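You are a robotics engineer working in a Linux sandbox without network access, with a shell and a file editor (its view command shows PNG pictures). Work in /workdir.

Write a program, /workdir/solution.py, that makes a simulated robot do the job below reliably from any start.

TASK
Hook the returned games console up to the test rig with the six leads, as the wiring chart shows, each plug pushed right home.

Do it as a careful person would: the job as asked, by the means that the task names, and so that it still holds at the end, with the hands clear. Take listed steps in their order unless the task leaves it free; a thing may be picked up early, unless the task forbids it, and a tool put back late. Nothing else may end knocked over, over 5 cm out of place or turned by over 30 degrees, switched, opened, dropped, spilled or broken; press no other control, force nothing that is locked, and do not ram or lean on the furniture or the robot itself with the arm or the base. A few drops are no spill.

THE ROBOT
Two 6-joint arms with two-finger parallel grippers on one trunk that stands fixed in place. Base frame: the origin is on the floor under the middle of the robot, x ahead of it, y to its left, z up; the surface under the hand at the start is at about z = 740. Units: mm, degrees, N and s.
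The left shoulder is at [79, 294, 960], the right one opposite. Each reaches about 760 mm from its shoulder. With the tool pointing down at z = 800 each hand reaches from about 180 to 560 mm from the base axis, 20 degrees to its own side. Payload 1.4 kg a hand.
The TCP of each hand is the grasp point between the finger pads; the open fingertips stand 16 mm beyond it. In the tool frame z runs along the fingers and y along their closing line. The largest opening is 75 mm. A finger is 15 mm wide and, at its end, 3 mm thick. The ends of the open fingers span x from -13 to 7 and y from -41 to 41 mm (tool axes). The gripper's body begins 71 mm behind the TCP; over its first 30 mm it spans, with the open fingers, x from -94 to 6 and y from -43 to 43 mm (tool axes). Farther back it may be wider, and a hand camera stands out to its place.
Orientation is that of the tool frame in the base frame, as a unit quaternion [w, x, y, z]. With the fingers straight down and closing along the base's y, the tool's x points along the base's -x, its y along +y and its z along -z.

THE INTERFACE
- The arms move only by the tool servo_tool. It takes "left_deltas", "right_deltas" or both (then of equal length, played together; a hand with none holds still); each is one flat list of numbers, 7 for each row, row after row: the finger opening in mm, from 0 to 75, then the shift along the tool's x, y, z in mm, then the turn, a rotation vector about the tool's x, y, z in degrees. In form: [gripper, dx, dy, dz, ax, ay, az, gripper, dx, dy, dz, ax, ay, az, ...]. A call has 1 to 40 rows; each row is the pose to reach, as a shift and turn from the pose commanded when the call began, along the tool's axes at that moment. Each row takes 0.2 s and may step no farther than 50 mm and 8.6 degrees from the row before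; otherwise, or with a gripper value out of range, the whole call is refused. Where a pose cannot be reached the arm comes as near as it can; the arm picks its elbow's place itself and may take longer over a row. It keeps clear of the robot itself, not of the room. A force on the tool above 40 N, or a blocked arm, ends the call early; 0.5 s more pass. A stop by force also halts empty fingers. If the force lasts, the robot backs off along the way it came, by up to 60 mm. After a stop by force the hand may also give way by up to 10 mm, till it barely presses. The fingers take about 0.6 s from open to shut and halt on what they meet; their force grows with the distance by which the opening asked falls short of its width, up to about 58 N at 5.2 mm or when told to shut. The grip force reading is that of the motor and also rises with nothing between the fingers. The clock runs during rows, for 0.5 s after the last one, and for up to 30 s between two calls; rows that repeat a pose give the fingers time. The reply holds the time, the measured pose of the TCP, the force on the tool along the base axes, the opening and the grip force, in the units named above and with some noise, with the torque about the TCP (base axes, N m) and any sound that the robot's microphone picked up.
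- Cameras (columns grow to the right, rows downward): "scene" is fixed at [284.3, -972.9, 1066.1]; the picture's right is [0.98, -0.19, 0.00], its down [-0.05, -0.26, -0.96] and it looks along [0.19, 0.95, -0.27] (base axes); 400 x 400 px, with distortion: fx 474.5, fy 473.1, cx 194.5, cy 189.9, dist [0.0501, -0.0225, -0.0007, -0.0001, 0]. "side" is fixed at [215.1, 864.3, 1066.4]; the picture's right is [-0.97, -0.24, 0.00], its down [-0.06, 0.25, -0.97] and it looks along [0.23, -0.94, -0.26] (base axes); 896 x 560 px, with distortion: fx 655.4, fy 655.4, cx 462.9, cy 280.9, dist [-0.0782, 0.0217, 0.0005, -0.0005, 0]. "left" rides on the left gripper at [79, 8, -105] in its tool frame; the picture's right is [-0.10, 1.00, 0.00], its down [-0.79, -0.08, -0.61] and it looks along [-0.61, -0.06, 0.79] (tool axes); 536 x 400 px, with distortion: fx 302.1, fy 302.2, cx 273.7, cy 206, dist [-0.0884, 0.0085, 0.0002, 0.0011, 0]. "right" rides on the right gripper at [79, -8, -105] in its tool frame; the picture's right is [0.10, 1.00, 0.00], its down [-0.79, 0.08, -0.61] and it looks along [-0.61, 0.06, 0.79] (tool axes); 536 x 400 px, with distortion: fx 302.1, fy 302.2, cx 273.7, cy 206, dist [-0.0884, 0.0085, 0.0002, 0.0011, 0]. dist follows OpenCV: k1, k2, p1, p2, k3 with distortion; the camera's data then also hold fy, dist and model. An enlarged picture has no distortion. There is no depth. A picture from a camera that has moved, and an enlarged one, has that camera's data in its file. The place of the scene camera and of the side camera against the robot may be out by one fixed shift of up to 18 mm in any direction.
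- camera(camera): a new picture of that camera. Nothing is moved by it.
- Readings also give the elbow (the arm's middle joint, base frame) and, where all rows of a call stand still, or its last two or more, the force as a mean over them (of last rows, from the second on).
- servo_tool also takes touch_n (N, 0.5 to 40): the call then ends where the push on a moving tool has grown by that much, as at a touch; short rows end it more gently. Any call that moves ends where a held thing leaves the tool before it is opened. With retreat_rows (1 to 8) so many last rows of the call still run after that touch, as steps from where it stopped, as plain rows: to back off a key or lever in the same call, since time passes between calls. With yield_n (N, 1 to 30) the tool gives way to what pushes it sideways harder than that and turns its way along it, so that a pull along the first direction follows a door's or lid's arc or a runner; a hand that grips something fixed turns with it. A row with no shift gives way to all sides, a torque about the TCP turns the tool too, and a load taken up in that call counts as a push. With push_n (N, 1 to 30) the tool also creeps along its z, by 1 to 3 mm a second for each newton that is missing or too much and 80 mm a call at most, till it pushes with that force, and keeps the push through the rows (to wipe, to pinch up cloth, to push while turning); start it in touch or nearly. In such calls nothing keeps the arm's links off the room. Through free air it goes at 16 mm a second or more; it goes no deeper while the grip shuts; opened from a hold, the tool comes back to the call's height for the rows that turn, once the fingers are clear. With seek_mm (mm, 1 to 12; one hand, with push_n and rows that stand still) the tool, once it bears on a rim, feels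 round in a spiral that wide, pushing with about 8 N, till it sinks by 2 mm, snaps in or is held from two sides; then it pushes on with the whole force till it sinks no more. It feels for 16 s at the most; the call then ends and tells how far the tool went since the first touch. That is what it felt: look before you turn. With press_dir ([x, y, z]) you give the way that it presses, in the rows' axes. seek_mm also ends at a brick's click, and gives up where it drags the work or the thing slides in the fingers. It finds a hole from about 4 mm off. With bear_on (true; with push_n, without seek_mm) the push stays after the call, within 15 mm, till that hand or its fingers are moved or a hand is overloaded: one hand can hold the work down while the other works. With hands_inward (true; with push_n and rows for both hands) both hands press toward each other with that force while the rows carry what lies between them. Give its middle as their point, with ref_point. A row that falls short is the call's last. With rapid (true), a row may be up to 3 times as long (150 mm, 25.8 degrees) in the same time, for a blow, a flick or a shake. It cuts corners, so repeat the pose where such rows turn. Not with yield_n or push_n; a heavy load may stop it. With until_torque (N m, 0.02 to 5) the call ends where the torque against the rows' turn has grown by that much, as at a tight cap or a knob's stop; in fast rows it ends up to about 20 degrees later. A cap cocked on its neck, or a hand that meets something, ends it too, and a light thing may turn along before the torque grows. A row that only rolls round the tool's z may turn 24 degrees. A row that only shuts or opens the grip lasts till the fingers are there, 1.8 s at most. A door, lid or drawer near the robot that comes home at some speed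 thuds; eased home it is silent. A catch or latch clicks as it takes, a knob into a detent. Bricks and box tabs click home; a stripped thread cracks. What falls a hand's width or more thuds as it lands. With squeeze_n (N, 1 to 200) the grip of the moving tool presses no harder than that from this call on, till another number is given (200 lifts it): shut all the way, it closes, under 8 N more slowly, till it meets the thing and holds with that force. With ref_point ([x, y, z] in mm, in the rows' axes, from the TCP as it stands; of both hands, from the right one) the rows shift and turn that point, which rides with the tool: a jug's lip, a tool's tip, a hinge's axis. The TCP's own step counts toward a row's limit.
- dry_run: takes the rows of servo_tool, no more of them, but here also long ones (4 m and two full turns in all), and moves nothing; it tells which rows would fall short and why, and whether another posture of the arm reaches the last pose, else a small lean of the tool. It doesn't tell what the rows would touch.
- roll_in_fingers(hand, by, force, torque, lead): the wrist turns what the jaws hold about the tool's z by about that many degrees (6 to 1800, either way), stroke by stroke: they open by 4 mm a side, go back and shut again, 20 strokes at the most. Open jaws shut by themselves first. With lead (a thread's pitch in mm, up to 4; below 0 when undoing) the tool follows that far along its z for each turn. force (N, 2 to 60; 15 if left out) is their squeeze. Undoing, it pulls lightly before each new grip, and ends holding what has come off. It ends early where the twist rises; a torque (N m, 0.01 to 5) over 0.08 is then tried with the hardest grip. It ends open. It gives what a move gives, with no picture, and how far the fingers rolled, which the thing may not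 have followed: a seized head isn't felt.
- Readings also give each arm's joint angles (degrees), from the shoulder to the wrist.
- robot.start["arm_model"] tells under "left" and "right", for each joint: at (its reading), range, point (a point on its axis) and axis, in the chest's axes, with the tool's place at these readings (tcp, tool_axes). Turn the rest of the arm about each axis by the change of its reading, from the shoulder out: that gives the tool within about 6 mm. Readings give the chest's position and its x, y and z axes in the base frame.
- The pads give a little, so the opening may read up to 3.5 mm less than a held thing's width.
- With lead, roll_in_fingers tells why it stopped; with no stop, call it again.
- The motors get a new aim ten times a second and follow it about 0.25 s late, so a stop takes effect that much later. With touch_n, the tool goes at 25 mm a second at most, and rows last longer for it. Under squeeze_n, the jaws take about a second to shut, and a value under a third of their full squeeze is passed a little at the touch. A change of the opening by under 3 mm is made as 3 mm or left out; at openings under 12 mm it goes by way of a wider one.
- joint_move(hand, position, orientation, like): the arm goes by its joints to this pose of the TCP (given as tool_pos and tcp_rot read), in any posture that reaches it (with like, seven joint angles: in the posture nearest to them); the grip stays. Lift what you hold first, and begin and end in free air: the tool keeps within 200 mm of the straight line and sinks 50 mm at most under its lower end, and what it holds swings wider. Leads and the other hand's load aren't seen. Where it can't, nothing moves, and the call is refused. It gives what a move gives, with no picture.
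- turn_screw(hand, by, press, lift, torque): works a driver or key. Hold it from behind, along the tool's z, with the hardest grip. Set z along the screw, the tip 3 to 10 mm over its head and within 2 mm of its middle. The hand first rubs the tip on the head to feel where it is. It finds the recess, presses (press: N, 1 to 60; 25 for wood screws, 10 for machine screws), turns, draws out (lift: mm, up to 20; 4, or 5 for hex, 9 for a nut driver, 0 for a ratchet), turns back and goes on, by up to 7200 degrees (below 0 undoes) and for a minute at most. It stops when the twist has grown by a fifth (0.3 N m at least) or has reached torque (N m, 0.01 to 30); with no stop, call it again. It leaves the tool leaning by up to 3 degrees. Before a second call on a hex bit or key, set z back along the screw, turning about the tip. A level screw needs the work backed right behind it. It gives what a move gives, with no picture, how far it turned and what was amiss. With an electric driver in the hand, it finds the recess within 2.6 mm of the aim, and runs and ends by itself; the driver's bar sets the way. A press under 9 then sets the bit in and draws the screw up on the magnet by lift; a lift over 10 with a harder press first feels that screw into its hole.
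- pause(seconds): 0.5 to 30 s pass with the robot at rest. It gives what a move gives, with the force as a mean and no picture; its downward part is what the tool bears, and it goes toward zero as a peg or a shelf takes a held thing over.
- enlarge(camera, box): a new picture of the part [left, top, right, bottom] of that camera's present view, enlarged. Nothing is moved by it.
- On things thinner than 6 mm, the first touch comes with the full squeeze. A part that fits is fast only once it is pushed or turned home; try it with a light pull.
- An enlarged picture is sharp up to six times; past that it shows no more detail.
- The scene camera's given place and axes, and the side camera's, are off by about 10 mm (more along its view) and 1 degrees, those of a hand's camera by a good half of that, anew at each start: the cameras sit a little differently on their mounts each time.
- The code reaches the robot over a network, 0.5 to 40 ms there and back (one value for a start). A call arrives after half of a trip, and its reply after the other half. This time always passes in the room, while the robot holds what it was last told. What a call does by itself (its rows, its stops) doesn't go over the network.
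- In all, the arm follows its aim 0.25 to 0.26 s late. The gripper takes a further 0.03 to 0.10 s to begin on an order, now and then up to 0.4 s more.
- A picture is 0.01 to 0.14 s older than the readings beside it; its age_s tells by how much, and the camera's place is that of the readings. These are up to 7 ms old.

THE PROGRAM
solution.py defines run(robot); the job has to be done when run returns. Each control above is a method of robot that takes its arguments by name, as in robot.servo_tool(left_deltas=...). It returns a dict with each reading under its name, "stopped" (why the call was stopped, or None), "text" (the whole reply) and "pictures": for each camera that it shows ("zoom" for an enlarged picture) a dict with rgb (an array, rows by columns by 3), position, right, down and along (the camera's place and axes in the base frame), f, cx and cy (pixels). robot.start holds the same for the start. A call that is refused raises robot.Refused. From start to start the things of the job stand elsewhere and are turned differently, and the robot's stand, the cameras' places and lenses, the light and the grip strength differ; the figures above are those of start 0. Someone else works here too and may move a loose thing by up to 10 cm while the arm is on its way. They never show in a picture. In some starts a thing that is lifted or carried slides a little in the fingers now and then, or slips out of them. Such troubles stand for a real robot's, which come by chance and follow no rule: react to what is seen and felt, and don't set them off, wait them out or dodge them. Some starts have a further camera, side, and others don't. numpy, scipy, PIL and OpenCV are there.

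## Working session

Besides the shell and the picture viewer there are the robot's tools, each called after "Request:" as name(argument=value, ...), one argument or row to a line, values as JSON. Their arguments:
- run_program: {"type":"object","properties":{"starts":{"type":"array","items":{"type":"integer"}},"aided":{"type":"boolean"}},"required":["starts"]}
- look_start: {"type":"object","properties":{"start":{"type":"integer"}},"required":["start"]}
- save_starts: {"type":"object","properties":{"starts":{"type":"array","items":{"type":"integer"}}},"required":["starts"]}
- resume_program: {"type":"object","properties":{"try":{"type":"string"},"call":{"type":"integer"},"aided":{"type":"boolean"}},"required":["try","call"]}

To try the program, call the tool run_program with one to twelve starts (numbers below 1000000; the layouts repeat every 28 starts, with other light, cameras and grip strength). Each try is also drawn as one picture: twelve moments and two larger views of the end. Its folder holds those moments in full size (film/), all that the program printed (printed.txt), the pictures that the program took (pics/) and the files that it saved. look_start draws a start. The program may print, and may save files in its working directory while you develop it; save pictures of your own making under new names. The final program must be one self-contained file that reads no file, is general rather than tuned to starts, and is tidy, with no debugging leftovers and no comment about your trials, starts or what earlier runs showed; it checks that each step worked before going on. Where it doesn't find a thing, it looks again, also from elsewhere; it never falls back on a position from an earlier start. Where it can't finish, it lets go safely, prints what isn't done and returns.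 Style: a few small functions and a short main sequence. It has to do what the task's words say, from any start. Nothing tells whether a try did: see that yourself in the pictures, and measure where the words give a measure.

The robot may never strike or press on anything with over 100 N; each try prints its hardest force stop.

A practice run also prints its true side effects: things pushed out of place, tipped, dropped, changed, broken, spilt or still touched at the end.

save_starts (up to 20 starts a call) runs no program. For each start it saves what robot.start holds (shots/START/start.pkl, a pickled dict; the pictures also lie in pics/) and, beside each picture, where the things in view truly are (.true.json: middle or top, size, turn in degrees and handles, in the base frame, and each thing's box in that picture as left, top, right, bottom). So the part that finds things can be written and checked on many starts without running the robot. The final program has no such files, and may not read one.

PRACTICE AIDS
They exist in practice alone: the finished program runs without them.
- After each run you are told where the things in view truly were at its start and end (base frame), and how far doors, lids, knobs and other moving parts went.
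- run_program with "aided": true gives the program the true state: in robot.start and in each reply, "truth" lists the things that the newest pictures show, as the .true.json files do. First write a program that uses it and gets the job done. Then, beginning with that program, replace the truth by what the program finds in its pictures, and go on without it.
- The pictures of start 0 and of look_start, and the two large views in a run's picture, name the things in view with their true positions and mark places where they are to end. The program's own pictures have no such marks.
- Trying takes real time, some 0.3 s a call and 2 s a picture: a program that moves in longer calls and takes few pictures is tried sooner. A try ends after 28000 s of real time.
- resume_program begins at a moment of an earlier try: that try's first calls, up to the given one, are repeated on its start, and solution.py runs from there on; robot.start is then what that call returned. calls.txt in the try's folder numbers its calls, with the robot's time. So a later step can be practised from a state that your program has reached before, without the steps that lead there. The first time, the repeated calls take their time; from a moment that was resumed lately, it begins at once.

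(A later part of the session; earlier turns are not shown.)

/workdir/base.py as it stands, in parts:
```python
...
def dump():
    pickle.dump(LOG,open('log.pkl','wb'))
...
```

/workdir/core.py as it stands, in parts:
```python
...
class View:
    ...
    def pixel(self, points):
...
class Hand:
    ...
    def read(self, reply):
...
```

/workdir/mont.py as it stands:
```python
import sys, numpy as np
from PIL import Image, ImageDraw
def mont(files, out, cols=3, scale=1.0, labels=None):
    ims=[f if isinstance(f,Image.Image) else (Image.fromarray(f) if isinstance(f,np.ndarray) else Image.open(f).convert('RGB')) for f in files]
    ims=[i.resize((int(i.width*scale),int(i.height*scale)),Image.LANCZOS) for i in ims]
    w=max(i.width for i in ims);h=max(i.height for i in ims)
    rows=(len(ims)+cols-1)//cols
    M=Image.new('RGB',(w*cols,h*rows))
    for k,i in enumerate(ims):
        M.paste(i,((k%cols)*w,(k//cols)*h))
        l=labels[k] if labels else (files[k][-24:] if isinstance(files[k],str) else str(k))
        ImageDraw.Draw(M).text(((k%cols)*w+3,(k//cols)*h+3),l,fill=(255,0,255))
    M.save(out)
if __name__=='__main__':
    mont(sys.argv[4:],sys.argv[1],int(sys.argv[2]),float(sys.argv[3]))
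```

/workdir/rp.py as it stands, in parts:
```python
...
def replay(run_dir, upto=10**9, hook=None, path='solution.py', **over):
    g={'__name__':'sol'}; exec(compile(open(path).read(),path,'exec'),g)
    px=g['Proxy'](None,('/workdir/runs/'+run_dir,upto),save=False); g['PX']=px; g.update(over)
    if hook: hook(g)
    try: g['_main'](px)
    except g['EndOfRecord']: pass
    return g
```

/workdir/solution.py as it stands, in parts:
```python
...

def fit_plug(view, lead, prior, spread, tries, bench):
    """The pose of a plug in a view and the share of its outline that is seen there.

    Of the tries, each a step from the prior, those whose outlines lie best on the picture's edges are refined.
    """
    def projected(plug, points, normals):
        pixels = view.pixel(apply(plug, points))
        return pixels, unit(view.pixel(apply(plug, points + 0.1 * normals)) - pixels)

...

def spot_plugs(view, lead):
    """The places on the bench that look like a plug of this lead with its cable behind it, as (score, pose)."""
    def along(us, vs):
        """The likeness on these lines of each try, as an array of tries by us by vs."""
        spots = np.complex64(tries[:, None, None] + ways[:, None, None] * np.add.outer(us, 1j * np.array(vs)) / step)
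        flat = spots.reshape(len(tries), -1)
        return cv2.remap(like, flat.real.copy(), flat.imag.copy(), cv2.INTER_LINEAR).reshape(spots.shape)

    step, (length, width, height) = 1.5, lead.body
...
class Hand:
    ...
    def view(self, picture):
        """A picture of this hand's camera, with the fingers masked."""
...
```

```bash
cd /workdir && cat harness.py; echo ------; cat rp.py; echo ------; cat pv.py; echo -----; cat lg.sh; echo ----; cat sm.py; ls; ls runs | tail -30; df -h . | tail -1
```

```text
# ================================================================ dev harness
import sys, pickle, copy, traceback, time as _time
np.set_printoptions(precision=1, suppress=True, linewidth=200)
def _pack(r):
    r = dict(r); r['pictures'] = {k: dict(p, rgb=cv2.imencode('.png', p['rgb'], [cv2.IMWRITE_PNG_COMPRESSION, 1])[1].tobytes()) for k, p in r.get('pictures', {}).items()}
    return r
def _unpack(r):
    r = dict(r); r['pictures'] = {k: dict(p, rgb=cv2.imdecode(np.frombuffer(p['rgb'], np.uint8), 1)) for k, p in r.get('pictures', {}).items()}
    return r
def load_rec(path):
    out = []
    import glob
    for name in sorted(glob.glob(path + '/rec_*.pkl')):
        with open(name, 'rb') as f:
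            while True:
                try: out.append(pickle.load(f))
                except EOFError: break
    return out
class EndOfRecord(BaseException): pass
class FakeRefused(Exception): pass
BUDGET = 1700
class Proxy:
    def __init__(self, robot, replay=None, save=True):
        self.r = robot; self.n = 0; self.i = 0; self.old = []; self.truth = {}; self.info = {}; self.t = 0
        self.Refused = robot.Refused if robot else FakeRefused
        self.f = open('rec_000.pkl', 'wb') if save else None; self.part = 0
        if replay:
            rec = load_rec(replay[0]); self.old = [e for e in rec[1:] if e[0] <= replay[1]]; first = rec[0]; self.start = _unpack(first[3])
        else:
            self.start = robot.start; first = (0, 'start', {}, _pack(robot.start))
        self.put(first)
    def put(self, e):
        if self.f:
            pickle.dump(e, self.f); self.f.flush()
            if self.f.tell() > 25e6: self.f.close(); self.part += 1; self.f = open('rec_%03d.pkl' % self.part, 'wb')
    def __getattr__(self, name):
        def call(**kw):
            if self.i < len(self.old):
                e = self.old[self.i]; self.i += 1; self.n = e[0]
                assert e[1] == name, ('replay differs', e[0], e[1], name)
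                self.put(e)
                if isinstance(e[3], str): raise self.Refused(e[3])
                r = _unpack(e[3])
            else:
                if self.r is None: raise EndOfRecord()
                self.n += 1
                if self.n > BUDGET: say('seated? budget'); raise SystemExit
                try: r = getattr(self.r, name)(**kw)
                except self.Refused as x:
                    self.put((self.n, name, kw, str(x))); print('REFUSED', name, x); raise
                self.put((self.n, name, kw, _pack(r)))
            self.last = r; self.t = r.get('time', self.t)
            return r
        return call
    @property
    def live(self): return self.i >= len(self.old)
_main = run
PX = None
def say(*a):
    print('[%d %.0fs]' % (PX.n, PX.t), *[round(float(x), 2) if isinstance(x, (float, np.floating)) else x for x in a])
def plugs_true(reply, name):
    t = reply.get('truth'); t = t['things'] if isinstance(t, dict) else t or []
    return [(np.array(x['centre']), x.get('yaw', 0) + 90, x.get('tilt')) for x in t if x['name'] == name + ' plug']
def run(robot):
    global PX
    PX = Proxy(robot, globals().get('REPLAY'))
    try: _main(PX)
    except SystemExit: pass
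    except Exception: print(traceback.format_exc())
_say = say
_LOG = []
def say(*a):
    line = '[%d %.0fs] ' % (PX.n, PX.t) + ' '.join(str(round(float(x), 2)) if isinstance(x, (float, np.floating)) else str(x) for x in a)
    line = ' '.join(line.replace('array(', '').replace('np.float64', '').split()).replace('[ ', '[')
    _LOG.append(line)
    if PX.f:
        with open('log.txt', 'a') as f: f.write(line + '\n')
    if not PX.f and globals().get('LOUD') or 'seated' in line: print(line)

class suppress:
    def __init__(self, kind): self.kind = kind
    def __enter__(self): pass
    def __exit__(self, t, v, tb):
        if t and issubclass(t, self.kind):
            say('FAILED', tb.tb_frame.f_code.co_name, v); return True
------
"""offline replay: python3 rp.py run_dir [upto]; executes solution.py on the record with hooks drawing into IMS"""
import sys, os, numpy as np
def replay(run_dir, upto=10**9, hook=None, path='solution.py', **over):
    g={'__name__':'sol'}; exec(compile(open(path).read(),path,'exec'),g)
    px=g['Proxy'](None,('/workdir/runs/'+run_dir,upto),save=False); g['PX']=px; g.update(over)
    if hook: hook(g)
    try: g['_main'](px)
    except g['EndOfRecord']: pass
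    return g
------
"""pv.py cols scale run.start:calls : raw pictures from the record"""
import numpy as np, cv2
exec(open('harness.py').read().split('class EndOfRecord')[0])
import sys
from mont import mont
ims=[];lab=[]
for a in sys.argv[3:]:
    run,calls=a.split(':'); r,s=run.split('.'); rec=load_rec(f'runs/{int(r):03d}_start{s}')
    for n in eval(calls+','):
        while not (isinstance(rec[n][3],dict) and rec[n][1] in('camera','enlarge')): n-=1
        p=list(_unpack(rec[n][3])['pictures'].values())[0]; im=(255*(p['rgb']/255)**.8).astype(np.uint8)
        ims.append(cv2.resize(im,(536,400),interpolation=cv2.INTER_AREA)[::-1,::-1].copy()); lab.append(f'{run}:{n}')
mont(ims,'tmp/a.png',int(sys.argv[1]),float(sys.argv[2]),lab)
-----
# lg.sh run start pattern
grep -E "$3" runs/$(printf %03d $1)_start$2/log.txt | sed -E 's/ [0-9]+s\]/]/; s/\[\[/T[/; s/\]\)\]/]/; s/, +/ /g; s/\.([] ])/\1/g; s/stopped in //; s/; the commanded.*//; s/ False//' | cut -c1-${4:-110}
----
"""sm.py run [starts]: one line per job"""
import sys,re,glob
run=int(sys.argv[1]); dirs=[f'runs/{run:03d}_start{s}' for s in sys.argv[2:]] or sorted(glob.glob(f'runs/{run:03d}_start*'),key=lambda d:int(d.split('start')[1]))
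for d in dirs:
    out=[];last=None
    for l in open(d+'/log.txt'):
        m=re.match(r'\[(\d+) \d+s\] (.*)',l); n,t=m.groups()
        if t.startswith('=='): w=t.split('[')[0].split()[1:]; out.append(f'|{n} '+(w[0][:3]+'.' if w[0] not in('again','room') else w[0].upper()+'.')+''.join(w[1:])); 
        elif t.startswith('PECK'): out.append('p')
        elif t.startswith('PUSH'): out.append(t.split()[1]+('!' if 'True' in t else ''))
        elif t.startswith('DONE False'): out.append('X')
        elif t.startswith('CROWDED'): out.append('CROWD:'+t[8:22])
        elif t.startswith('FAILED'):
            k='F:'+t.split()[1][:4]+':'+' '.join(t.split()[2:])[:24]
            if out and out[-1].rstrip('+').endswith(k): out[-1]+='+'
            else: out.append(f'({n}){k}')
        elif 'UNKNOWN' in t: out.append('?'+''.join(t.split()[1:-2]))
        elif t.startswith('seated'): out.append('<'+t+'>')
    print(d[5:],' '.join(out)[:1500],'\n')
__pycache__
a5.py
ba.py
ba2.py
base.py
core.py
dbg.py
ds.py
ds2.py
ds3.py
ds4.py
ds5.py
dv.py
e1.py
e10.py
e11.py
e12.py
e13.py
e14.py
e14b.py
e15.py
e16.py
e2.py
e3.py
e4.py
e5.py
e6.py
e7.py
e8.py
e8_base.py
e9.py
harness.py
lg.py
lg.sh
lint.py
mk.sh
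mont.py
o1.py
o2.py
o3.py
ov.py
pics
pv.py
rp.py
runs
sh.py
shots
sm.py
solution.py
src
src_old1
src_old2
src_old3
src_old4
src_old5
start0
sv.py
t1.py
t10.py
t11.py
t12.py
t13.py
t14.py
t15.py
t16.py
t17.py
t18.py
t19.py
t2.py
t20.py
t21.py
t22.py
t23.py
t24.py
t25.py
t26.py
t27.py
t28.py
t29.py
t3.py
t30.py
t31.py
t32.py
t33.py
t34.py
t35.py
t36.py
t37.py
t38.py
t39.py
t3a.py
t4.py
t40.py
t41.py
t5.py
t6.py
t7.py
t8.py
t9.py
tmp
vw.py
x_common.py
025_start9
026_start31
026_start54
027_start31
027_start37
027_start39
028_start30
028_start31
028_start32
028_start35
028_start37
028_start39
028_start41
028_start45
028_start46
028_start49
028_start50
028_start53
029_start37
029_start53
029_start58
029_start59
029_start63
029_start66
029_start67
029_start69
029_start71
029_start73
029_start77
029_start78
/dev/vda        252G  5.6G   76G   7% /
```

```bash
cd /workdir && sh lg.sh 29 77 'black|^.*(FAILED|== )' 130 | head -60; cat mont.py; cat t41.py | head -40
```

```text
[26] black [(1.01 356 -75 -95) (0.46 541 185 -90) (0.39 546 473 80) (0.34 353 413 105)]
[50] order ['red' 'black' 'green' 'white' 'blue' 'yellow'] [('red' 'black' 454) ('red' 'green' 232) ('black' 'green' 1942)]
[50] == room green [449.5 113 ]
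[89] == red VIDEO [488.7 15.6] -90.68
[153] == red VIDEO IN [484.9 415.3] 58.74
[212] black [(1.17 349 -88 -95) (0.81 516 124 95) (0.58 537 279 89) (0.51 375 359 80)]
[212] try black [537 279.9] 90.0
[215] FAILED find_plug what lies there isn't the plug
[215] try black [349.7 -89 ] -95.0
[220] == black DC IN [360.4 -91 ] -93.46
[236] TOUCH black [3.8 -0.8 7.2] T[511 122 784 -1 94]
[272] black [(0.86 372 419 55) (0.65 519 257 100) (0.6 538 192 -85) (0.52 525 132 89)]
[272] try black [372.3 419.2] 55.0
[275] FAILED find_plug what lies there isn't the plug
[275] try black [519.4 257.3] 100.0
[278] FAILED find_plug what lies there isn't the plug
[278] try black [538.7 192.8] -85.0
[281] FAILED find_plug what lies there isn't the plug
[281] try black [525 132.4] 90.0
[286] FAILED find_plug no plug is seen there
[286] FAILED connect no loose plug is to be seen
[305] black [(1.4 356 400 59) (0.55 508 126 95) (0.52 516 37 95) (0.41 539 173 -80)]
[305] try black [356.5 400.9] 60.0
[308] FAILED find_plug what lies there isn't the plug
[308] try black [509 126.3] 95.0
[313] FAILED find_plug no plug is seen there
[313] try black [517 37.8] 95.0
[317] FAILED find_plug what lies there isn't the plug
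[317] try black [539.9 173.8] -80.0
[320] FAILED find_plug no plug is seen there
[320] FAILED connect no loose plug is to be seen
[338] black [(1.13 365 413 59) (0.76 512 -20 -85) (0.62 516 133 95) (0.58 535 279 89)]
[338] try black [365.5 413.8] 60.0
[341] FAILED find_plug what lies there isn't the plug
[341] try black [512.3 -20.1] -85.0
[344] FAILED find_plug what lies there isn't the plug
[344] try black [516.3 133.7] 95.0
[349] FAILED find_plug no plug is seen there
[349] try black [535.5 279.6] 90.0
[353] FAILED find_plug what lies there isn't the plug
[353] FAILED connect no loose plug is to be seen
[371] black [(0.94 358 440 75) (0.72 526 286 89) (0.65 531 20 89) (0.53 311 286 -109)]
[371] try black [358.1 440.6] 75.0
[374] FAILED find_plug what lies there isn't the plug
[374] try black [526 286.7] 90.0
[377] FAILED find_plug what lies there isn't the plug
[377] try black [531 20.8] 90.0
[380] FAILED find_plug what lies there isn't the plug
[380] try black [311.5 286.7] -110.0
[383] FAILED find_plug no plug is seen there
[383] FAILED connect no loose plug is to be seen
[401] black [(1.47 359 406 59) (0.92 517 22 95) (0.7 500 242 100) (0.58 539 189 -85)]
[401] try black [359.8 406 ] 60.0
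[404] FAILED find_plug what lies there isn't the plug
[404] try black [517.6 23 ] 95.0
[407] FAILED find_plug what lies there isn't the plug
[407] try black [500.3 242.5] 100.0
[410] FAILED find_plug no plug is seen there
[410] try black [539.9 189.1] -85.0
[413] FAILED find_plug what lies there isn't the plug
import sys, numpy as np
from PIL import Image, ImageDraw
def mont(files, out, cols=3, scale=1.0, labels=None):
    ims=[f if isinstance(f,Image.Image) else (Image.fromarray(f) if isinstance(f,np.ndarray) else Image.open(f).convert('RGB')) for f in files]
    ims=[i.resize((int(i.width*scale),int(i.height*scale)),Image.LANCZOS) for i in ims]
    w=max(i.width for i in ims);h=max(i.height for i in ims)
    rows=(len(ims)+cols-1)//cols
    M=Image.new('RGB',(w*cols,h*rows))
    for k,i in enumerate(ims):
        M.paste(i,((k%cols)*w,(k//cols)*h))
        l=labels[k] if labels else (files[k][-24:] if isinstance(files[k],str) else str(k))
        ImageDraw.Draw(M).text(((k%cols)*w+3,(k//cols)*h+3),l,fill=(255,0,255))
    M.save(out)
if __name__=='__main__':
    mont(sys.argv[4:],sys.argv[1],int(sys.argv[2]),float(sys.argv[3]))
import re,glob,sys,numpy as np,collections
num=lambda s:[float(x) for x in re.findall(r'-?\d+\.?\d*(?:e-?\d+)?',s)]
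out=collections.defaultdict(list)
for d in sorted(sum((glob.glob('runs/%s_start*'%r) for r in sys.argv[1:]),[])):
    pend=collections.defaultdict(list); lab=None; held=None
    L=[l.split('] ',1)[1] for l in open(d+'/log.txt')]
    for i,t in enumerate(L):
        if t.startswith('== ') and t.split()[1] not in('room','again'): lab=t.split('[')[0][3:].strip()
        if t.startswith('held'): held=num(t)
        if t.startswith('PECK'):
            v=num(t); nxt=[x for x in L[i+1:i+8] if x.startswith(('PUSH','line','DONE'))][:1]
            pend[lab].append((v[2:5],v[5:10],bool(nxt) and not nxt[0].startswith('line'),held))
        if t.startswith('PUSH') and 'True' in t:
            v=num(t)
            for k,(w,T,pushed,h) in enumerate(pend.pop(lab,[])):
                if len(T)==5 and len(v)>8: out[lab].append((d[5:8]+'.'+d[-2:],pushed,w,np.subtract(T,v[4:9]),T[4]))
for k,v in out.items():
    P=[r for r in v if r[1]]; F=[r for r in v if not r[1]]
    print(k,len(P),len(F),'| in: x',np.percentile([r[2][0] for r in P],[10,50,90]).round(1),'true',np.percentile([r[3][0] for r in P],[10,50,90]))
    print('    miss:',' '.join('%s(%.1f %.0f %.0f|%d %d %d p%d)'%(r[0][-2:],*r[2],*r[3][:3],r[4]-90) for r in F if abs(r[3][1])<=1 and abs(r[3][2])<=1)[:900])
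```

```bash
cd /workdir && awk -F'[][ ]' '$2>=270 && $2<=276 || $2>=305 && $2<=308 || $2>=401 && $2<=404 || $2>=430 && $2<=450' runs/029_start77/log.txt | cut -c1-150; python3 pv.py 3 0.7 29.77:274,275,307,308,403,404
```

```text
[272 344s] black [(0.86, 372, 419, 55), (0.65, 519, 257, 100), (0.6, 538, 192, -85), (0.52, 525, 132, 89)]
[272 344s] try black [372.3 419.2] 55.0
[272 344s] hold -4 (0, 0, 25) 142.88
[275 347s] plug [393.1 433.6 751.5] 55.73 [-14. 1.1 5. -2. -3.4 5.7] 0.47
[275 347s] tail 0.56 2
[275 347s] FAILED find_plug what lies there isn't the plug
[275 347s] try black [519.4 257.3] 100.0
[275 347s] hold -4 (-12, -12, 25) -10.64
[305 382s] black [(1.4, 356, 400, 59), (0.55, 508, 126, 95), (0.52, 516, 37, 95), (0.41, 539, 173, -80)]
[305 382s] try black [356.5 400.9] 60.0
[305 382s] hold -4 (0, 0, 25) 156.61
[308 385s] plug [388.6 431.9 752.9] 63.18 [6.7 -6.9 6.4 -5. -3.5 -12. ] 0.85
[308 385s] tail 0.07 1
[308 385s] FAILED find_plug what lies there isn't the plug
[308 385s] try black [509. 126.3] 95.0
[308 385s] hold -4 (-12, -12, 25) 2.97
[401 491s] black [(1.47, 359, 406, 59), (0.92, 517, 22, 95), (0.7, 500, 242, 100), (0.58, 539, 189, -85)]
[401 491s] try black [359.8 406. ] 60.0
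[401 491s] hold -4 (0, 0, 25) 153.3
[404 494s] plug [392.5 438.7 746.9] 70.33 [11.9 -9. 0.4 -3.8 0. -4.7] 0.47
[404 494s] tail -0.19 1
[404 494s] FAILED find_plug what lies there isn't the plug
[404 494s] try black [517.6 23. ] 95.0
[404 494s] hold 12 (18, 180, 25) 1.42
[432 530s] green [(2.08, 379, 446, 89), (1.87, 383, 85, -80), (1.06, 375, 239, 80), (0.64, 375, 346, 95)]
[432 530s] ends [(439.83927374233485), (174.22249581384955)] -13.29 -38.65
[432 530s] try green [383.5 85.3] -80.0
[432 530s] hold -4 (0, 0, 25) 121.15
[435 534s] plug [384.6 68.8 753.1] -82.65 [-14.3 1.6 7.1 3. 0.9 2.3] 0.96
[435 534s] tail 0.98 2
[435 534s] hold -4 (0, 0, 25) 117.5
[436 538s] line [-1.3 1.2 -0.7] [-0.1 -0.2 -0.3 0. -0.3 -0.1]
[437 538s] plug [381.7 73.1 753.7] -83.38 [-4.7 -2.3 0.7 -0.7 -1. -0.7] 0.96
[437 538s] == green AUDIO [381.7 73.1] -83.38
[437 538s] plan AUDIO 25 0
[437 538s] hold -4 (0, 0, 25) 119.68
[438 540s] line [1.2 0.9 -1. ] [0.2 -0.6 0.1 -0.3 -0.1 0. ]
[439 544s] line [-0. -1.6 -0.3] [0.2 -0.7 0.2 -0.3 -0.1 0.1]
[440 546s] line [-0.5 1.4 -0. ] [0.3 -0.5 -0.1 -0.2 -0. 0.4]
[441 546s] plug [379.5 78.2 754.6] -83.4 [-5.3 -1.6 1. -0.3 -1.2 0. ] 0.98
[442 548s] down -7 [0.9 0.6 -0.3] room 119.68
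[443 548s] down 5 [1. 0.7 -1.2] room 119.68
[444 550s] width -0.8
[447 557s] line [-0.1 -2. 1.2] [0.1 -0.2 -0.7 0.6 -0.1 0.1]
[448 557s] held [1.4 0.1 -1. -10.7 -0.8 -0. ] 0.62 w -0.9
[449 557s] face [0. 1.8 1.4 -0.1 -0.2 0.1] 21
[450 561s] line [-2. 0.1 1.3] [0.1 0.4 -1.4 0.8 0. 0.2]
```

View /workdir/tmp/a.png

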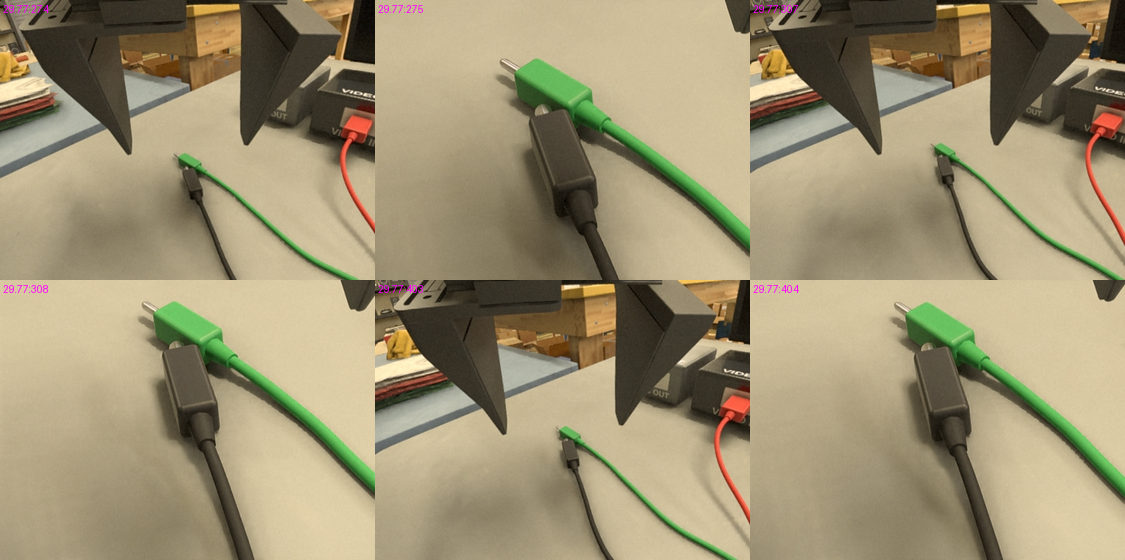

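```bash
cd /workdir && cp -r src src_old6 && cp solution.py sol029.py && cat > grab.py <<'EOF'
"""grab.py: replay a run and collect the arguments of see_lying/spot_plugs for offline tests"""
import sys, pickle, numpy as np, os
from rp import replay
def collect(run, upto=10**9, path='sol029.py'):
    out=[]
    def hook(g):
        fp, sp = g['fit_plug'], g['spot_plugs']
        def vd(view): return dict(rgb=view.raw, camera=view.camera.copy(), focus=view.focus, centre=view.centre, dist=view.dist, clear=view.clear.copy(), tool=view.tool)
        V=g['View']; init=V.__init__
        def __init__(self,p): init(self,p); self.raw=p['rgb']
        V.__init__=__init__
        def fit_plug(view,lead,prior,spread,tries,bench):
            r=fp(view,lead,prior,spread,tries,bench)
            f=sys._getframe(1)
            out.append(dict(kind=f.f_code.co_name,by=f.f_back.f_code.co_name,n=g['PX'].n,run=run,view=vd(view),lead=lead.name,prior=prior,spread=spread,tries=tries,bench=bench,res=r,truth=g['plugs_true'](g['PX'].last,lead.name)))
            return r
        def spot_plugs(view,lead):
            r=sp(view,lead); f=sys._getframe(1)
            h=[f.f_locals.get('hand') or f.f_back.f_locals.get('hand')][0]
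            out.append(dict(kind='spot',by=f.f_code.co_name,n=g['PX'].n,run=run,view=vd(view),lead=lead.name,res=r,faces=dict(h.faces) if h else None,turns=dict(h.turns) if h else None,bench=h.bench if h else None,truth=g['plugs_true'](g['PX'].last,lead.name)))
            return r
        g['fit_plug'],g['spot_plugs']=fit_plug,spot_plugs
    try: replay(run,upto,hook,path)
    except Exception as e: print('ERR',run,repr(e))
    return out
if __name__=='__main__':
    os.makedirs('grab',exist_ok=True)
    for run in sys.argv[2:]:
        o=collect(run,path=sys.argv[1])
        import cv2
        for e in o:
            v=e['view']; v['rgb']=cv2.imencode('.png',v['rgb'])[1]; v['clear']=cv2.imencode('.png',v['clear'])[1]
        pickle.dump(o,open(f'grab/{run}.pkl','wb')); print(run,len(o),flush=True)
EOF
(OMP_NUM_THREADS=1 OPENBLAS_NUM_THREADS=1 python3 grab.py sol029.py 029_start77 029_start37 029_start53 029_start58 029_start59 029_start63 > tmp/g1.txt 2>&1 &) ; time OMP_NUM_THREADS=1 OPENBLAS_NUM_THREADS=1 python3 grab.py sol029.py 029_start67 029_start69 029_start66 029_start71 029_start73 029_start78; cat tmp/g1.txt
```

```text
[1186 1653s] seated 12
[1422 1924s] seated 11
[1612 2133s] seated 11
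029_start67 449
[1600 2345s] seated 11
029_start69 402
Still running in the background as job /tmp/bash_jobs.1000/10ea05412b11 (pid 2497).
```

```bash
cd /workdir && grep -c slipped runs/02[89]*/log.txt | grep -v ':0'; grep -h HEARD runs/02[89]*/log.txt | sed 's/.*HEARD//' | sort | uniq -c; python3 sm.py 29 67 69
```

```text
runs/028_start37/log.txt:1
runs/029_start69/log.txt:2
      2  servo_tool pop
    266  servo_tool snap
029_start67 |50 ROOM.black (53)F:make:what lies there isn't th |77 red.VIDEO p 15! |137 red.VIDEOIN p 15 21! |210 bla.DCOUT (255)F:serv:the hand is held back X |282 bla.DCOUT p p p p p p X |391 bla.DCOUT p p p 15 21 27 33 p 15 21 27 X (531)F:find:the arm was stopped |537 bla.DCIN p 15! |602 bla.DCOUT p 15! |664 gre.AUDIO p 15! |725 gre.AUDIOIN p 15! |790 yel.NET p 15 21! |850 yel.NETIN p 15! |917 blu.USB2 p 15! |985 blu.STICK p 15! |1069 whi.USB1 p 15 21! |1136 whi.DRIVE p 15! <seated 12> |1209 red.VIDEO (1214)F:conn:the arm was stopped |1240 red.VIDEO p 15! |1305 red.VIDEOIN CROWD:something is i (1313)F:conn:what lies there isn't th (1336)F:find:what lies there isn't th (1336)F:conn:no loose plug is to be s (1359)F:find:what lies there isn't th (1362)F:find:no plug is seen there (1365)F:find:what lies there isn't th (1365)F:conn:no loose plug is to be s (1386)F:find:what lies there isn't th (1386)F:conn:no loose plug is to be s <seated 11> (1445)F:find:what lies there isn't th+ (1448)F:conn:no loose plug is to be s (1469)F:find:what lies there isn't th+ (1472)F:conn:no loose plug is to be s (1495)F:find:what lies there isn't th (1495)F:conn:no loose plug is to be s (1518)F:find:what lies there isn't th+ (1521)F:conn:no loose plug is to be s |1544 red.VIDEOIN CROWD:something is i (1552)F:conn:what lies there isn't th (1574)F:find:no plug is seen there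 (1574)F:conn:no loose plug is to be s <seated 11> (1635)F:find:no plug is seen there+ (1638)F:conn:no loose plug is to be s (1661)F:find:w 

029_start69 |50 ROOM.red |87 gre.AUDIO p 15 21! |144 gre.AUDIOIN p 15! |208 red.VIDEO p p p p p p X (361)F:find:no plug is seen there |366 red.VIDEOIN p 15! |431 red.VIDEO p p p p p p X |553 red.VIDEO (564)F:serv:the plug has slipped X |591 red.VIDEO p p p p p p X |716 red.VIDEO p 15! |775 bla.DCOUT p 15! |830 bla.DCIN p p p p p p 15 X |974 bla.DCIN p 15 21! |1049 blu.USB2 p p 15 21! |1120 blu.STICK p 15! |1184 yel.NETIN p 15! |1250 yel.NET CROWD:the plug isn't |1294 yel.NET p 15! |1354 whi.DRIVE p 15 21! (1420)F:find:no plug is seen there++ (1426)F:conn:no loose plug is to be s |1449 whi.USB1 CROWD:the plug isn't (1463)F:conn:no plug is seen there |1487 whi.USB1 p p (1553)F:serv:the plug has slipped X (1575)F:conn:no loose plug is to be s (1596)F:find:no plug is seen there+ (1599)F:find:the plug is out of reach (1599)F:conn:no loose plug is to be s <seated 11> (1656)F:find:no plug is seen there+ (1661)F:conn:no loose plug is to be s+ <seated? budget> 
```

```bash
cd /workdir && cat tmp/g1.txt; cat /tmp/bash_jobs.1000/10ea05412b11/stdout; ls -la grab
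```

```text
[918 1168s] seated 11
[1025 1306s] seated 12
[1073 1368s] seated 12
029_start77 322
[970 1305s] seated 12
[1014 1361s] seated 12
029_start37 257
[1268 1676s] seated 12
[1317 1741s] seated 12
029_start53 312
[790 987s] seated 12
[834 1046s] seated 12
029_start58 227
[834 1082s] seated 12
[884 1146s] seated 12
029_start59 231
[797 987s] seated 12
[841 1045s] seated 12
029_start63 230
[1186 1653s] seated 12
[1422 1924s] seated 11
[1612 2133s] seated 11
029_start67 449
[1600 2345s] seated 11
029_start69 402
[1186 1617s] seated 12
[1235 1677s] seated 12
029_start66 301
[836 1135s] seated 12
[882 1194s] seated 12
029_start71 224
[883 1143s] seated 12
[929 1204s] seated 12
029_start73 250
[1089 1578s] seated 12
[1150 1654s] seated 12
029_start78 253
[918 1168s] seated 11
[1025 1306s] seated 12
[1073 1368s] seated 12
029_start77 322
[970 1305s] seated 12
[1014 1361s] seated 12
029_start37 257
[1268 1676s] seated 12
[1317 1741s] seated 12
029_start53 312
[790 987s] seated 12
[834 1046s] seated 12
029_start58 227
[834 1082s] seated 12
[884 1146s] seated 12
029_start59 231
[797 987s] seated 12
[841 1045s] seated 12
029_start63 230
total 966280
drwxr-xr-x  2 agent agent      4096 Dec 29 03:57 .
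drwxr-xr-x 16 agent agent      4096 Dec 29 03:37 ..
-rw-r--r--  1 agent agent  67301380 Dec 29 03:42 029_start37.pkl
-rw-r--r--  1 agent agent  89908128 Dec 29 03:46 029_start53.pkl
-rw-r--r--  1 agent agent  59675169 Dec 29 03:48 029_start58.pkl
-rw-r--r--  1 agent agent  62261462 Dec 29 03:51 029_start59.pkl
-rw-r--r--  1 agent agent  73995247 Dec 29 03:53 029_start63.pkl
-rw-r--r--  1 agent agent  77687705 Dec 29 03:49 029_start66.pkl
-rw-r--r--  1 agent agent 141166858 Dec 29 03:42 029_start67.pkl
-rw-r--r--  1 agent agent 110603075 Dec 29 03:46 029_start69.pkl
-rw-r--r--  1 agent agent  67041615 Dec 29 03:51 029_start71.pkl
-rw-r--r--  1 agent agent  70381005 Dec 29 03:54 029_start73.pkl
-rw-r--r--  1 agent agent  93751161 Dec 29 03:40 029_start77.pkl
-rw-r--r--  1 agent agent  75663714 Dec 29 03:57 029_start78.pkl
```

```bash
cd /workdir && cat > gb.py <<'EOF'
import pickle, numpy as np, cv2, glob, sys
from mont import mont
np.set_printoptions(precision=1, suppress=True, linewidth=200)
def code(src='src'):
    g={'say':lambda *a:None}
    exec(compile(''.join(open(f).read() for f in sorted(glob.glob(src+'/*.py'))),'core','exec'),g); return g
def load(s,run=29): return pickle.load(open(f'grab/{run:03d}_start{s}.pkl','rb'))
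def mkview(g,v):
    V=g['View'].__new__(g['View']); V.raw=cv2.imdecode(v['rgb'],1); V.rgb=cv2.GaussianBlur(V.raw.astype(np.float32),(0,0),0.6)
    V.camera=v['camera'].copy(); V.focus=v['focus']; V.centre=v['centre']; V.dist=v['dist']; V.clear=cv2.imdecode(v['clear'],0); V.tool=v['tool']; return V
def lead(g,name): return [l for l in g['LEADS'] if l.name==name][0]
E=[(0,1),(0,2),(0,4),(1,3),(1,5),(2,3),(2,6),(3,7),(4,5),(4,6),(5,7),(6,7)]
def draw(g,V,L,poses,cols=((255,255,0),(255,0,255),(0,255,255),(0,255,0),(255,128,0)),flip=True):
    im=np.ascontiguousarray((255*(V.raw/255)**.8).astype(np.uint8))
    for T,c in zip(poses,cols*9):
        p=V.pixel(g['apply'](T,g['body_corners'](L)))
        for a,b in E: cv2.line(im,tuple(np.int32(p[a]*16)),tuple(np.int32(p[b]*16)),c,1,cv2.LINE_AA,4)
        q=V.pixel(g['apply'](T,[(0,0,0),(L.tip,0,0)])); cv2.line(im,tuple(np.int32(q[0]*16)),tuple(np.int32(q[1]*16)),c,1,cv2.LINE_AA,4)
    im=cv2.resize(im,(536,400),interpolation=cv2.INTER_AREA)
    return im[::-1,::-1].copy() if flip else im
EOF
cat > t42.py <<'EOF'
from gb import *
g=code('src_old6'); ims=[];lab=[]
for s,ns in ((77,(274,275,307,308,403,404)),(67,(52,53))):
  for e in load(s):
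    if e['n'] in ns:
        V=mkview(g,e['view']); L=lead(g,e['lead'])
        if e['kind']=='spot': P=[p for _,p in e['res']]; print(e['n'],[(round(s,2),p[:3,3],g['heading'](p)) for s,p in e['res']],e['truth'])
        else: P=[e['prior'],e['res'][0]]
        ims.append(draw(g,V,L,P)); lab.append(str(e['n']))
mont(ims,'tmp/a.png',4,0.7,lab)
EOF
python3 t42.py
```

```text
274 [(np.float32(0.43), array([402.9, 443.6, 746.5]), np.float64(50.00000000000001)), (np.float32(0.37), array([381.2, 432. , 746.5]), np.float64(75.0))] [(array([369., 410., 746.]), 62.0, 90), (array([520., 123., 774.]), 0.0, 91)]
307 [(np.float32(0.68), array([380.2, 427.2, 746.5]), np.float64(75.0)), (np.float32(0.33), array([395.8, 460.8, 746.5]), np.float64(95.0))] [(array([369., 410., 746.]), 62.0, 90), (array([520., 123., 774.]), 0.0, 91)]
403 [(np.float32(0.64), array([380.7, 429.6, 746.5]), np.float64(75.0)), (np.float32(0.4), array([400.9, 446.2, 746.5]), np.float64(55.0))] [(array([369., 410., 746.]), 62.0, 90), (array([520., 123., 774.]), 0.0, 91)]
52 [] [(array([509., 331., 746.]), 89.0, 90), (array([500., -87., 746.]), 269.0, 90)]
```

View /workdir/tmp/a.png

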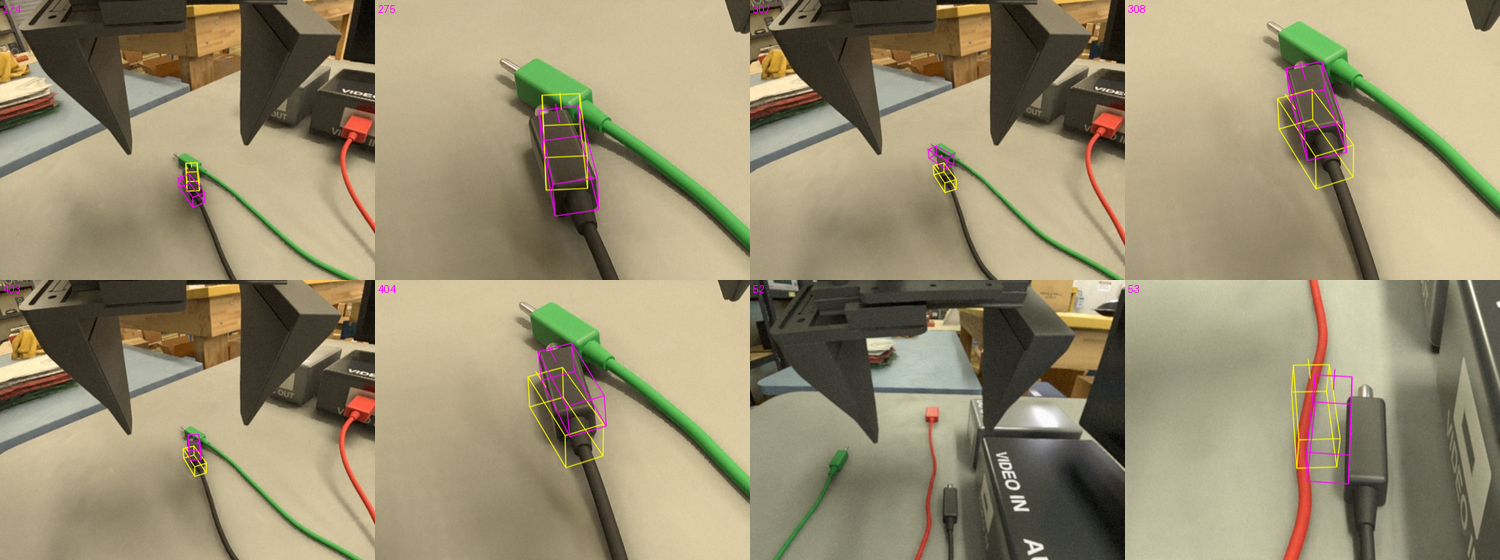

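```bash
cd /workdir && awk -F'[][ ]' '$2>=1413 && $2<=1600' runs/029_start69/log.txt | grep -vE 'line |face |hold | at ' | sed -E 's/ [0-9]+s\]/]/' | cut -c1-125 | head -64; cat > t43.py <<'EOF'
from gb import *
g=code('src_old6'); ims=[];lab=[]
s=int(sys.argv[1]); ns=eval(sys.argv[2]+',')
for e in load(s):
    if e['n'] in ns and (e['kind']!='spot' or e['by']=='hover'):
        V=mkview(g,e['view']); L=lead(g,e['lead'])
        P=[p for _,p in e['res']] if e['kind']=='spot' else [e['res'][0]]
        ims.append(draw(g,V,L,P)); lab.append(str(e['n']))
mont(ims,'tmp/a.png',4,0.7,lab)
EOF
python3 t43.py 69 1420,1449,1463,1487,1491,1498,1553,1596
```

```text
[1417] white [(1.0, 403, 5, 109), (0.29, 451, -91, -175), (0.28, 495, -271, 150)]
[1417] try white [403.8 5.5] 110.0
[1420] plug [404.8 0.4 754.3] 113.76 [-8. 0.3 9.3 -9.7 3.3 -1. ] 0.39
[1420] FAILED find_plug no plug is seen there
[1420] try white [451.5 -91.6] -175.0
[1423] plug [464.5 -80.2 743.4] -168.16 [10.6 -11.2 -1.6 0.8 -0.5 6.8] 0.27
[1423] FAILED find_plug no plug is seen there
[1423] try white [495.1 -271.7] 150.0
[1426] plug [504.1 -271.3 745.8] 150.89 [-7.5 -4.8 0.8 1.1 -0.6 0.9] 0.16
[1426] FAILED find_plug no plug is seen there
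[1426] FAILED connect no loose plug is to be seen
[1429] INSPECT USB 1 False empty 0.97
[1432] INSPECT DRIVE True [-2.7 -0.3 -0.2 -2.2 1.2 -0. ] 0.8 hole None
[1444] white [(1.62, 399, 5, 115), (0.16, 527, 172, -165)]
[1444] try white [399.3 5.4] 115.0
[1447] plug [404.5 3.8 751.1] 112.97 [-4.1 -1.2 6.1 -10.5 5.6 -1.5] 0.65
[1447] tail 0.93 1
[1449] plug [404.5 2.8 750.8] 112.2 [-0.8 0.5 -0.3 -3.5 2.8 -0.2] 0.67
[1449] == white USB 1 [404.5 2.8] 112.2
[1449] plan USB 1 25 0
[1451] plug [400.7 6.1 749.3] 112.33 [4.6 2.4 -0.2 -3. 1.4 0.5] 0.72
[1452] down -7 [0.5 -1. 0.1] room 79.39
[1453] down 5 [1.2 -0.9 -1.8] room 79.39
[1454] width 1.5
[1454] CROWDED the plug isn't squarely between the fingers
[1459] plug [398.3 14.6 741.2] 106.07 [7.4 2.1 -3.8 2.6 -2.1 1.1] 0.51
[1459] tail 1.0 1
[1461] plug [400.3 11.1 747.3] 106.03 [-3.6 -0.7 6.3 0.2 1.3 -0.1] 0.45
[1461] PULL white [407.5 -13.9] [382.5 -13.9] 34.49 55.34 -46.4 -48.54
[1463] plug [395.9 18.4 744.7] 104.98 [8.2 2.2 -2.7 0.3 -0.5 -1.1] 0.39
[1463] FAILED connect no plug is seen there
[1467] INSPECT USB 1 False empty 0.97
[1470] INSPECT DRIVE True [-3.8 -0.3 0.4 -0.8 0.5 0.3] 0.82 hole None
[1482] white [(0.62, 402, 2, 105), (0.13, 534, -180, 130)]
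[1482] try white [402.3 2.3] 105.0
[1485] plug [401.9 7.9 748. ] 106.83 [0.5 0.7 3. -3.6 3.4 -3.1] 0.53
[1485] tail 1.0 1
[1487] plug [400.1 12. 744.3] 106.57 [4.6 0.7 -3.4 0.5 0.1 -0.3] 0.53
[1487] == white USB 1 [400.1 12. ] 106.57
[1487] plan USB 1 25 0
[1489] plug [397.2 16.5 743.9] 105.74 [5.1 1.5 -0. 0. -0.1 -0.8] 0.52
[1490] down -7 [-2.6 0.1 -2.4] room 86.67
[1491] down 5 [-2.8 -0.3 3.5] room 86.67
[1492] width -0.1
[1497] held [-6.5 0.1 -2.3 1.6 0.7 -0. ] 0.4 w -0.1
[1504] TOUCH white [5.9 0.2 7.8] [[511., -21., 792., 10., 84.])]
[1505] held [-0. -0. -0.4 2.7 -0.3 -0. ] 0.33 w -0.3
[1514] held [0.1 -0. -0.5 2.7 -0.4 0. ] 0.44 w -0.5
[1514] PECK (0, 0) [-0.3 -1.1 -1.1] [[511., -22., 784., 11., 83.])]
[1533] held [0. -0.2 -0.1 0.6 1.8 0.1] 0.35 w -0.7
[1533] PECK (0, 0) [-0.3 0.5 1.4] [[511., -20., 786., 14., 83.])]
[1553] FAILED serve the plug has slipped
[1554] DONE False [-3.2 -0.1 -1.8]
[1560] INSPECT USB 1 False empty 0.97
[1563] INSPECT DRIVE True [-3.6 -0.5 0.4 -1.1 0.7 -0.1] 0.67 hole None
[1575] white []
[1575] FAILED connect no loose plug is to be seen
[1578] INSPECT USB 1 False empty 0.97
[1581] INSPECT DRIVE True [-5.1 -0.2 1.2 1.1 -0.1 0.6] 0.82 hole None
[1593] white [(0.3, 488, -268, 155), (0.27, 449, 111, 170), (0.18, 523, 173, -170)]
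[1593] try white [488. -268.7] 155.0
[1596] plug [503.2 -263.9 746.5] 153.36 [-11.7 -10.8 1.5 3. -1.2 -1.6] 0.25
[1596] FAILED find_plug no plug is seen there
[1596] try white [449.2 111.4] 170.0
```

View /workdir/tmp/a.png

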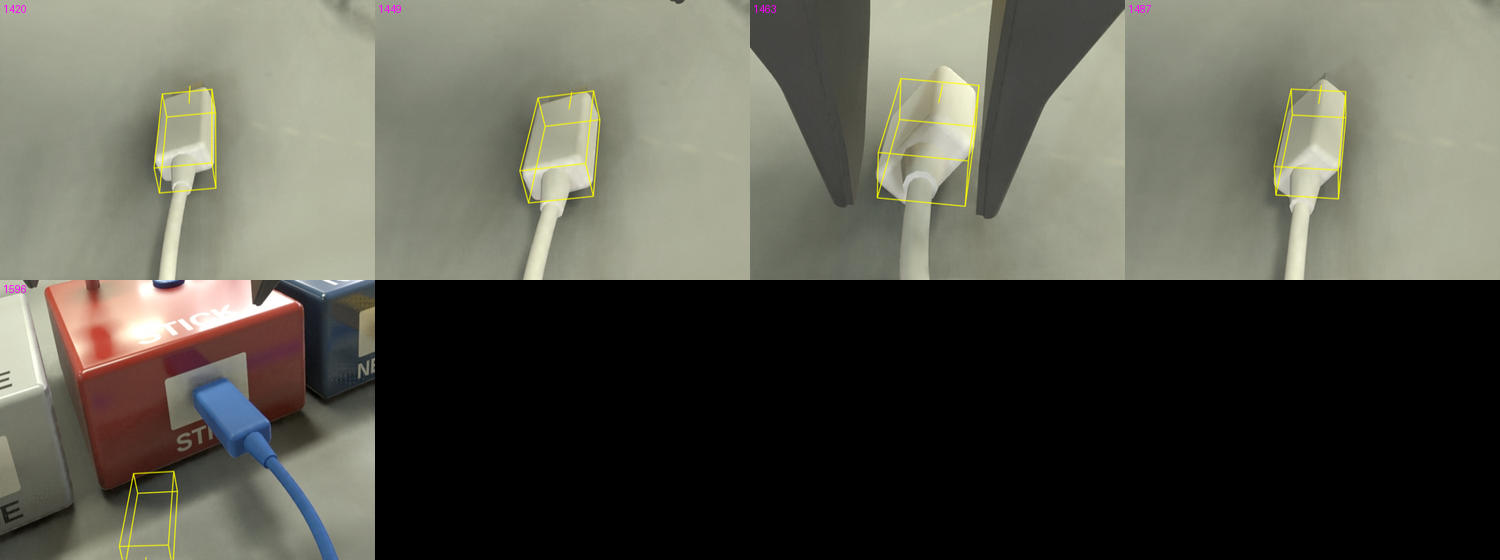

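```bash
cd /workdir && python3 - <<'EOF'
from gb import *
g=code('src_old6'); ims=[];lab=[]
E69=[e for e in load(69) if e['n']==1575 and e['kind']=='spot']
for k in (0,4,5):
    e=E69[k]; V=mkview(g,e['view']); L=lead(g,e['lead']); print(e['truth'])
    ims.append(draw(g,V,L,[p for _,p in e['res']])); lab.append('69.%d'%k)
for e in load(67):
    if e['n'] in (1305,1313,1544) and e['kind']!='spot':
        V=mkview(g,e['view']); L=lead(g,e['lead']); print(e['n'],e['truth'],e['res'][1])
        ims.append(draw(g,V,L,[e['res'][0]])); lab.append(str(e['n']))
mont(ims,'tmp/a.png',3,0.8,lab)
EOF
```

```text
[(array([400.,  -1., 749.]), 170.0, 89), (array([ 518., -205.,  774.]), 1.0, 90)]
[(array([400.,  -1., 749.]), 170.0, 89), (array([ 518., -205.,  774.]), 1.0, 90)]
[(array([400.,  -1., 749.]), 170.0, 89), (array([ 518., -205.,  774.]), 1.0, 90)]
1305 [(array([393., 301., 752.]), 56.0, 90), (array([519.,  93., 775.]), 0.0, 88)] 0.5948401493812675
1313 [(array([394., 299., 752.]), 73.0, 90), (array([519.,  93., 775.]), 0.0, 88)] 0.6853912577909582
1544 [(array([394., 299., 752.]), 73.0, 90), (array([519.,  93., 775.]), 0.0, 88)] 0.6052322387695312
```

View /workdir/tmp/a.png

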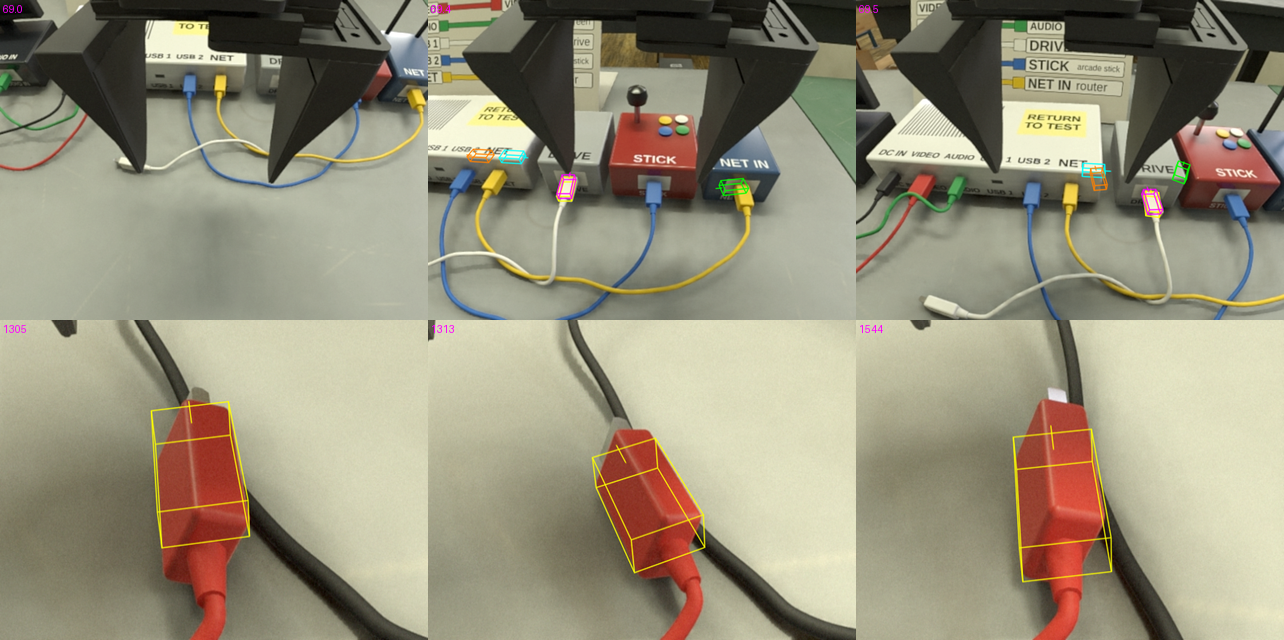

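```bash
cd /workdir && cat > t44.py <<'EOF'
from gb import *
g=code(sys.argv[1]); ims=[];lab=[]
D=load(69)
for n in (1575,1593,1653):
  E69=[e for e in D if abs(e['n']-n)<3 and e['kind']=='spot' and e['by']!='hover']
  for k in (0,1,5):
    e=E69[k]; V=mkview(g,e['view']); L=lead(g,e['lead'])
    r=g['spot_plugs'](V,L)
    print(n,k,[(round(float(s),2),p[:2,3]) for s,p in r if p[0,3]<450])
    ims.append(draw(g,V,L,[p for _,p in r])); lab.append('%d.%d'%(n,k))
mont(ims,'tmp/a.png',3,0.7,lab)
EOF
python3 t44.py src_old6
```

```text
1575 0 []
1575 1 []
1575 5 []
1593 0 []
1593 1 []
1593 5 [(0.27, array([449.2, 111.4]))]
1653 0 []
1653 1 []
1653 5 [(0.27, array([409.6, -65.2]))]
```

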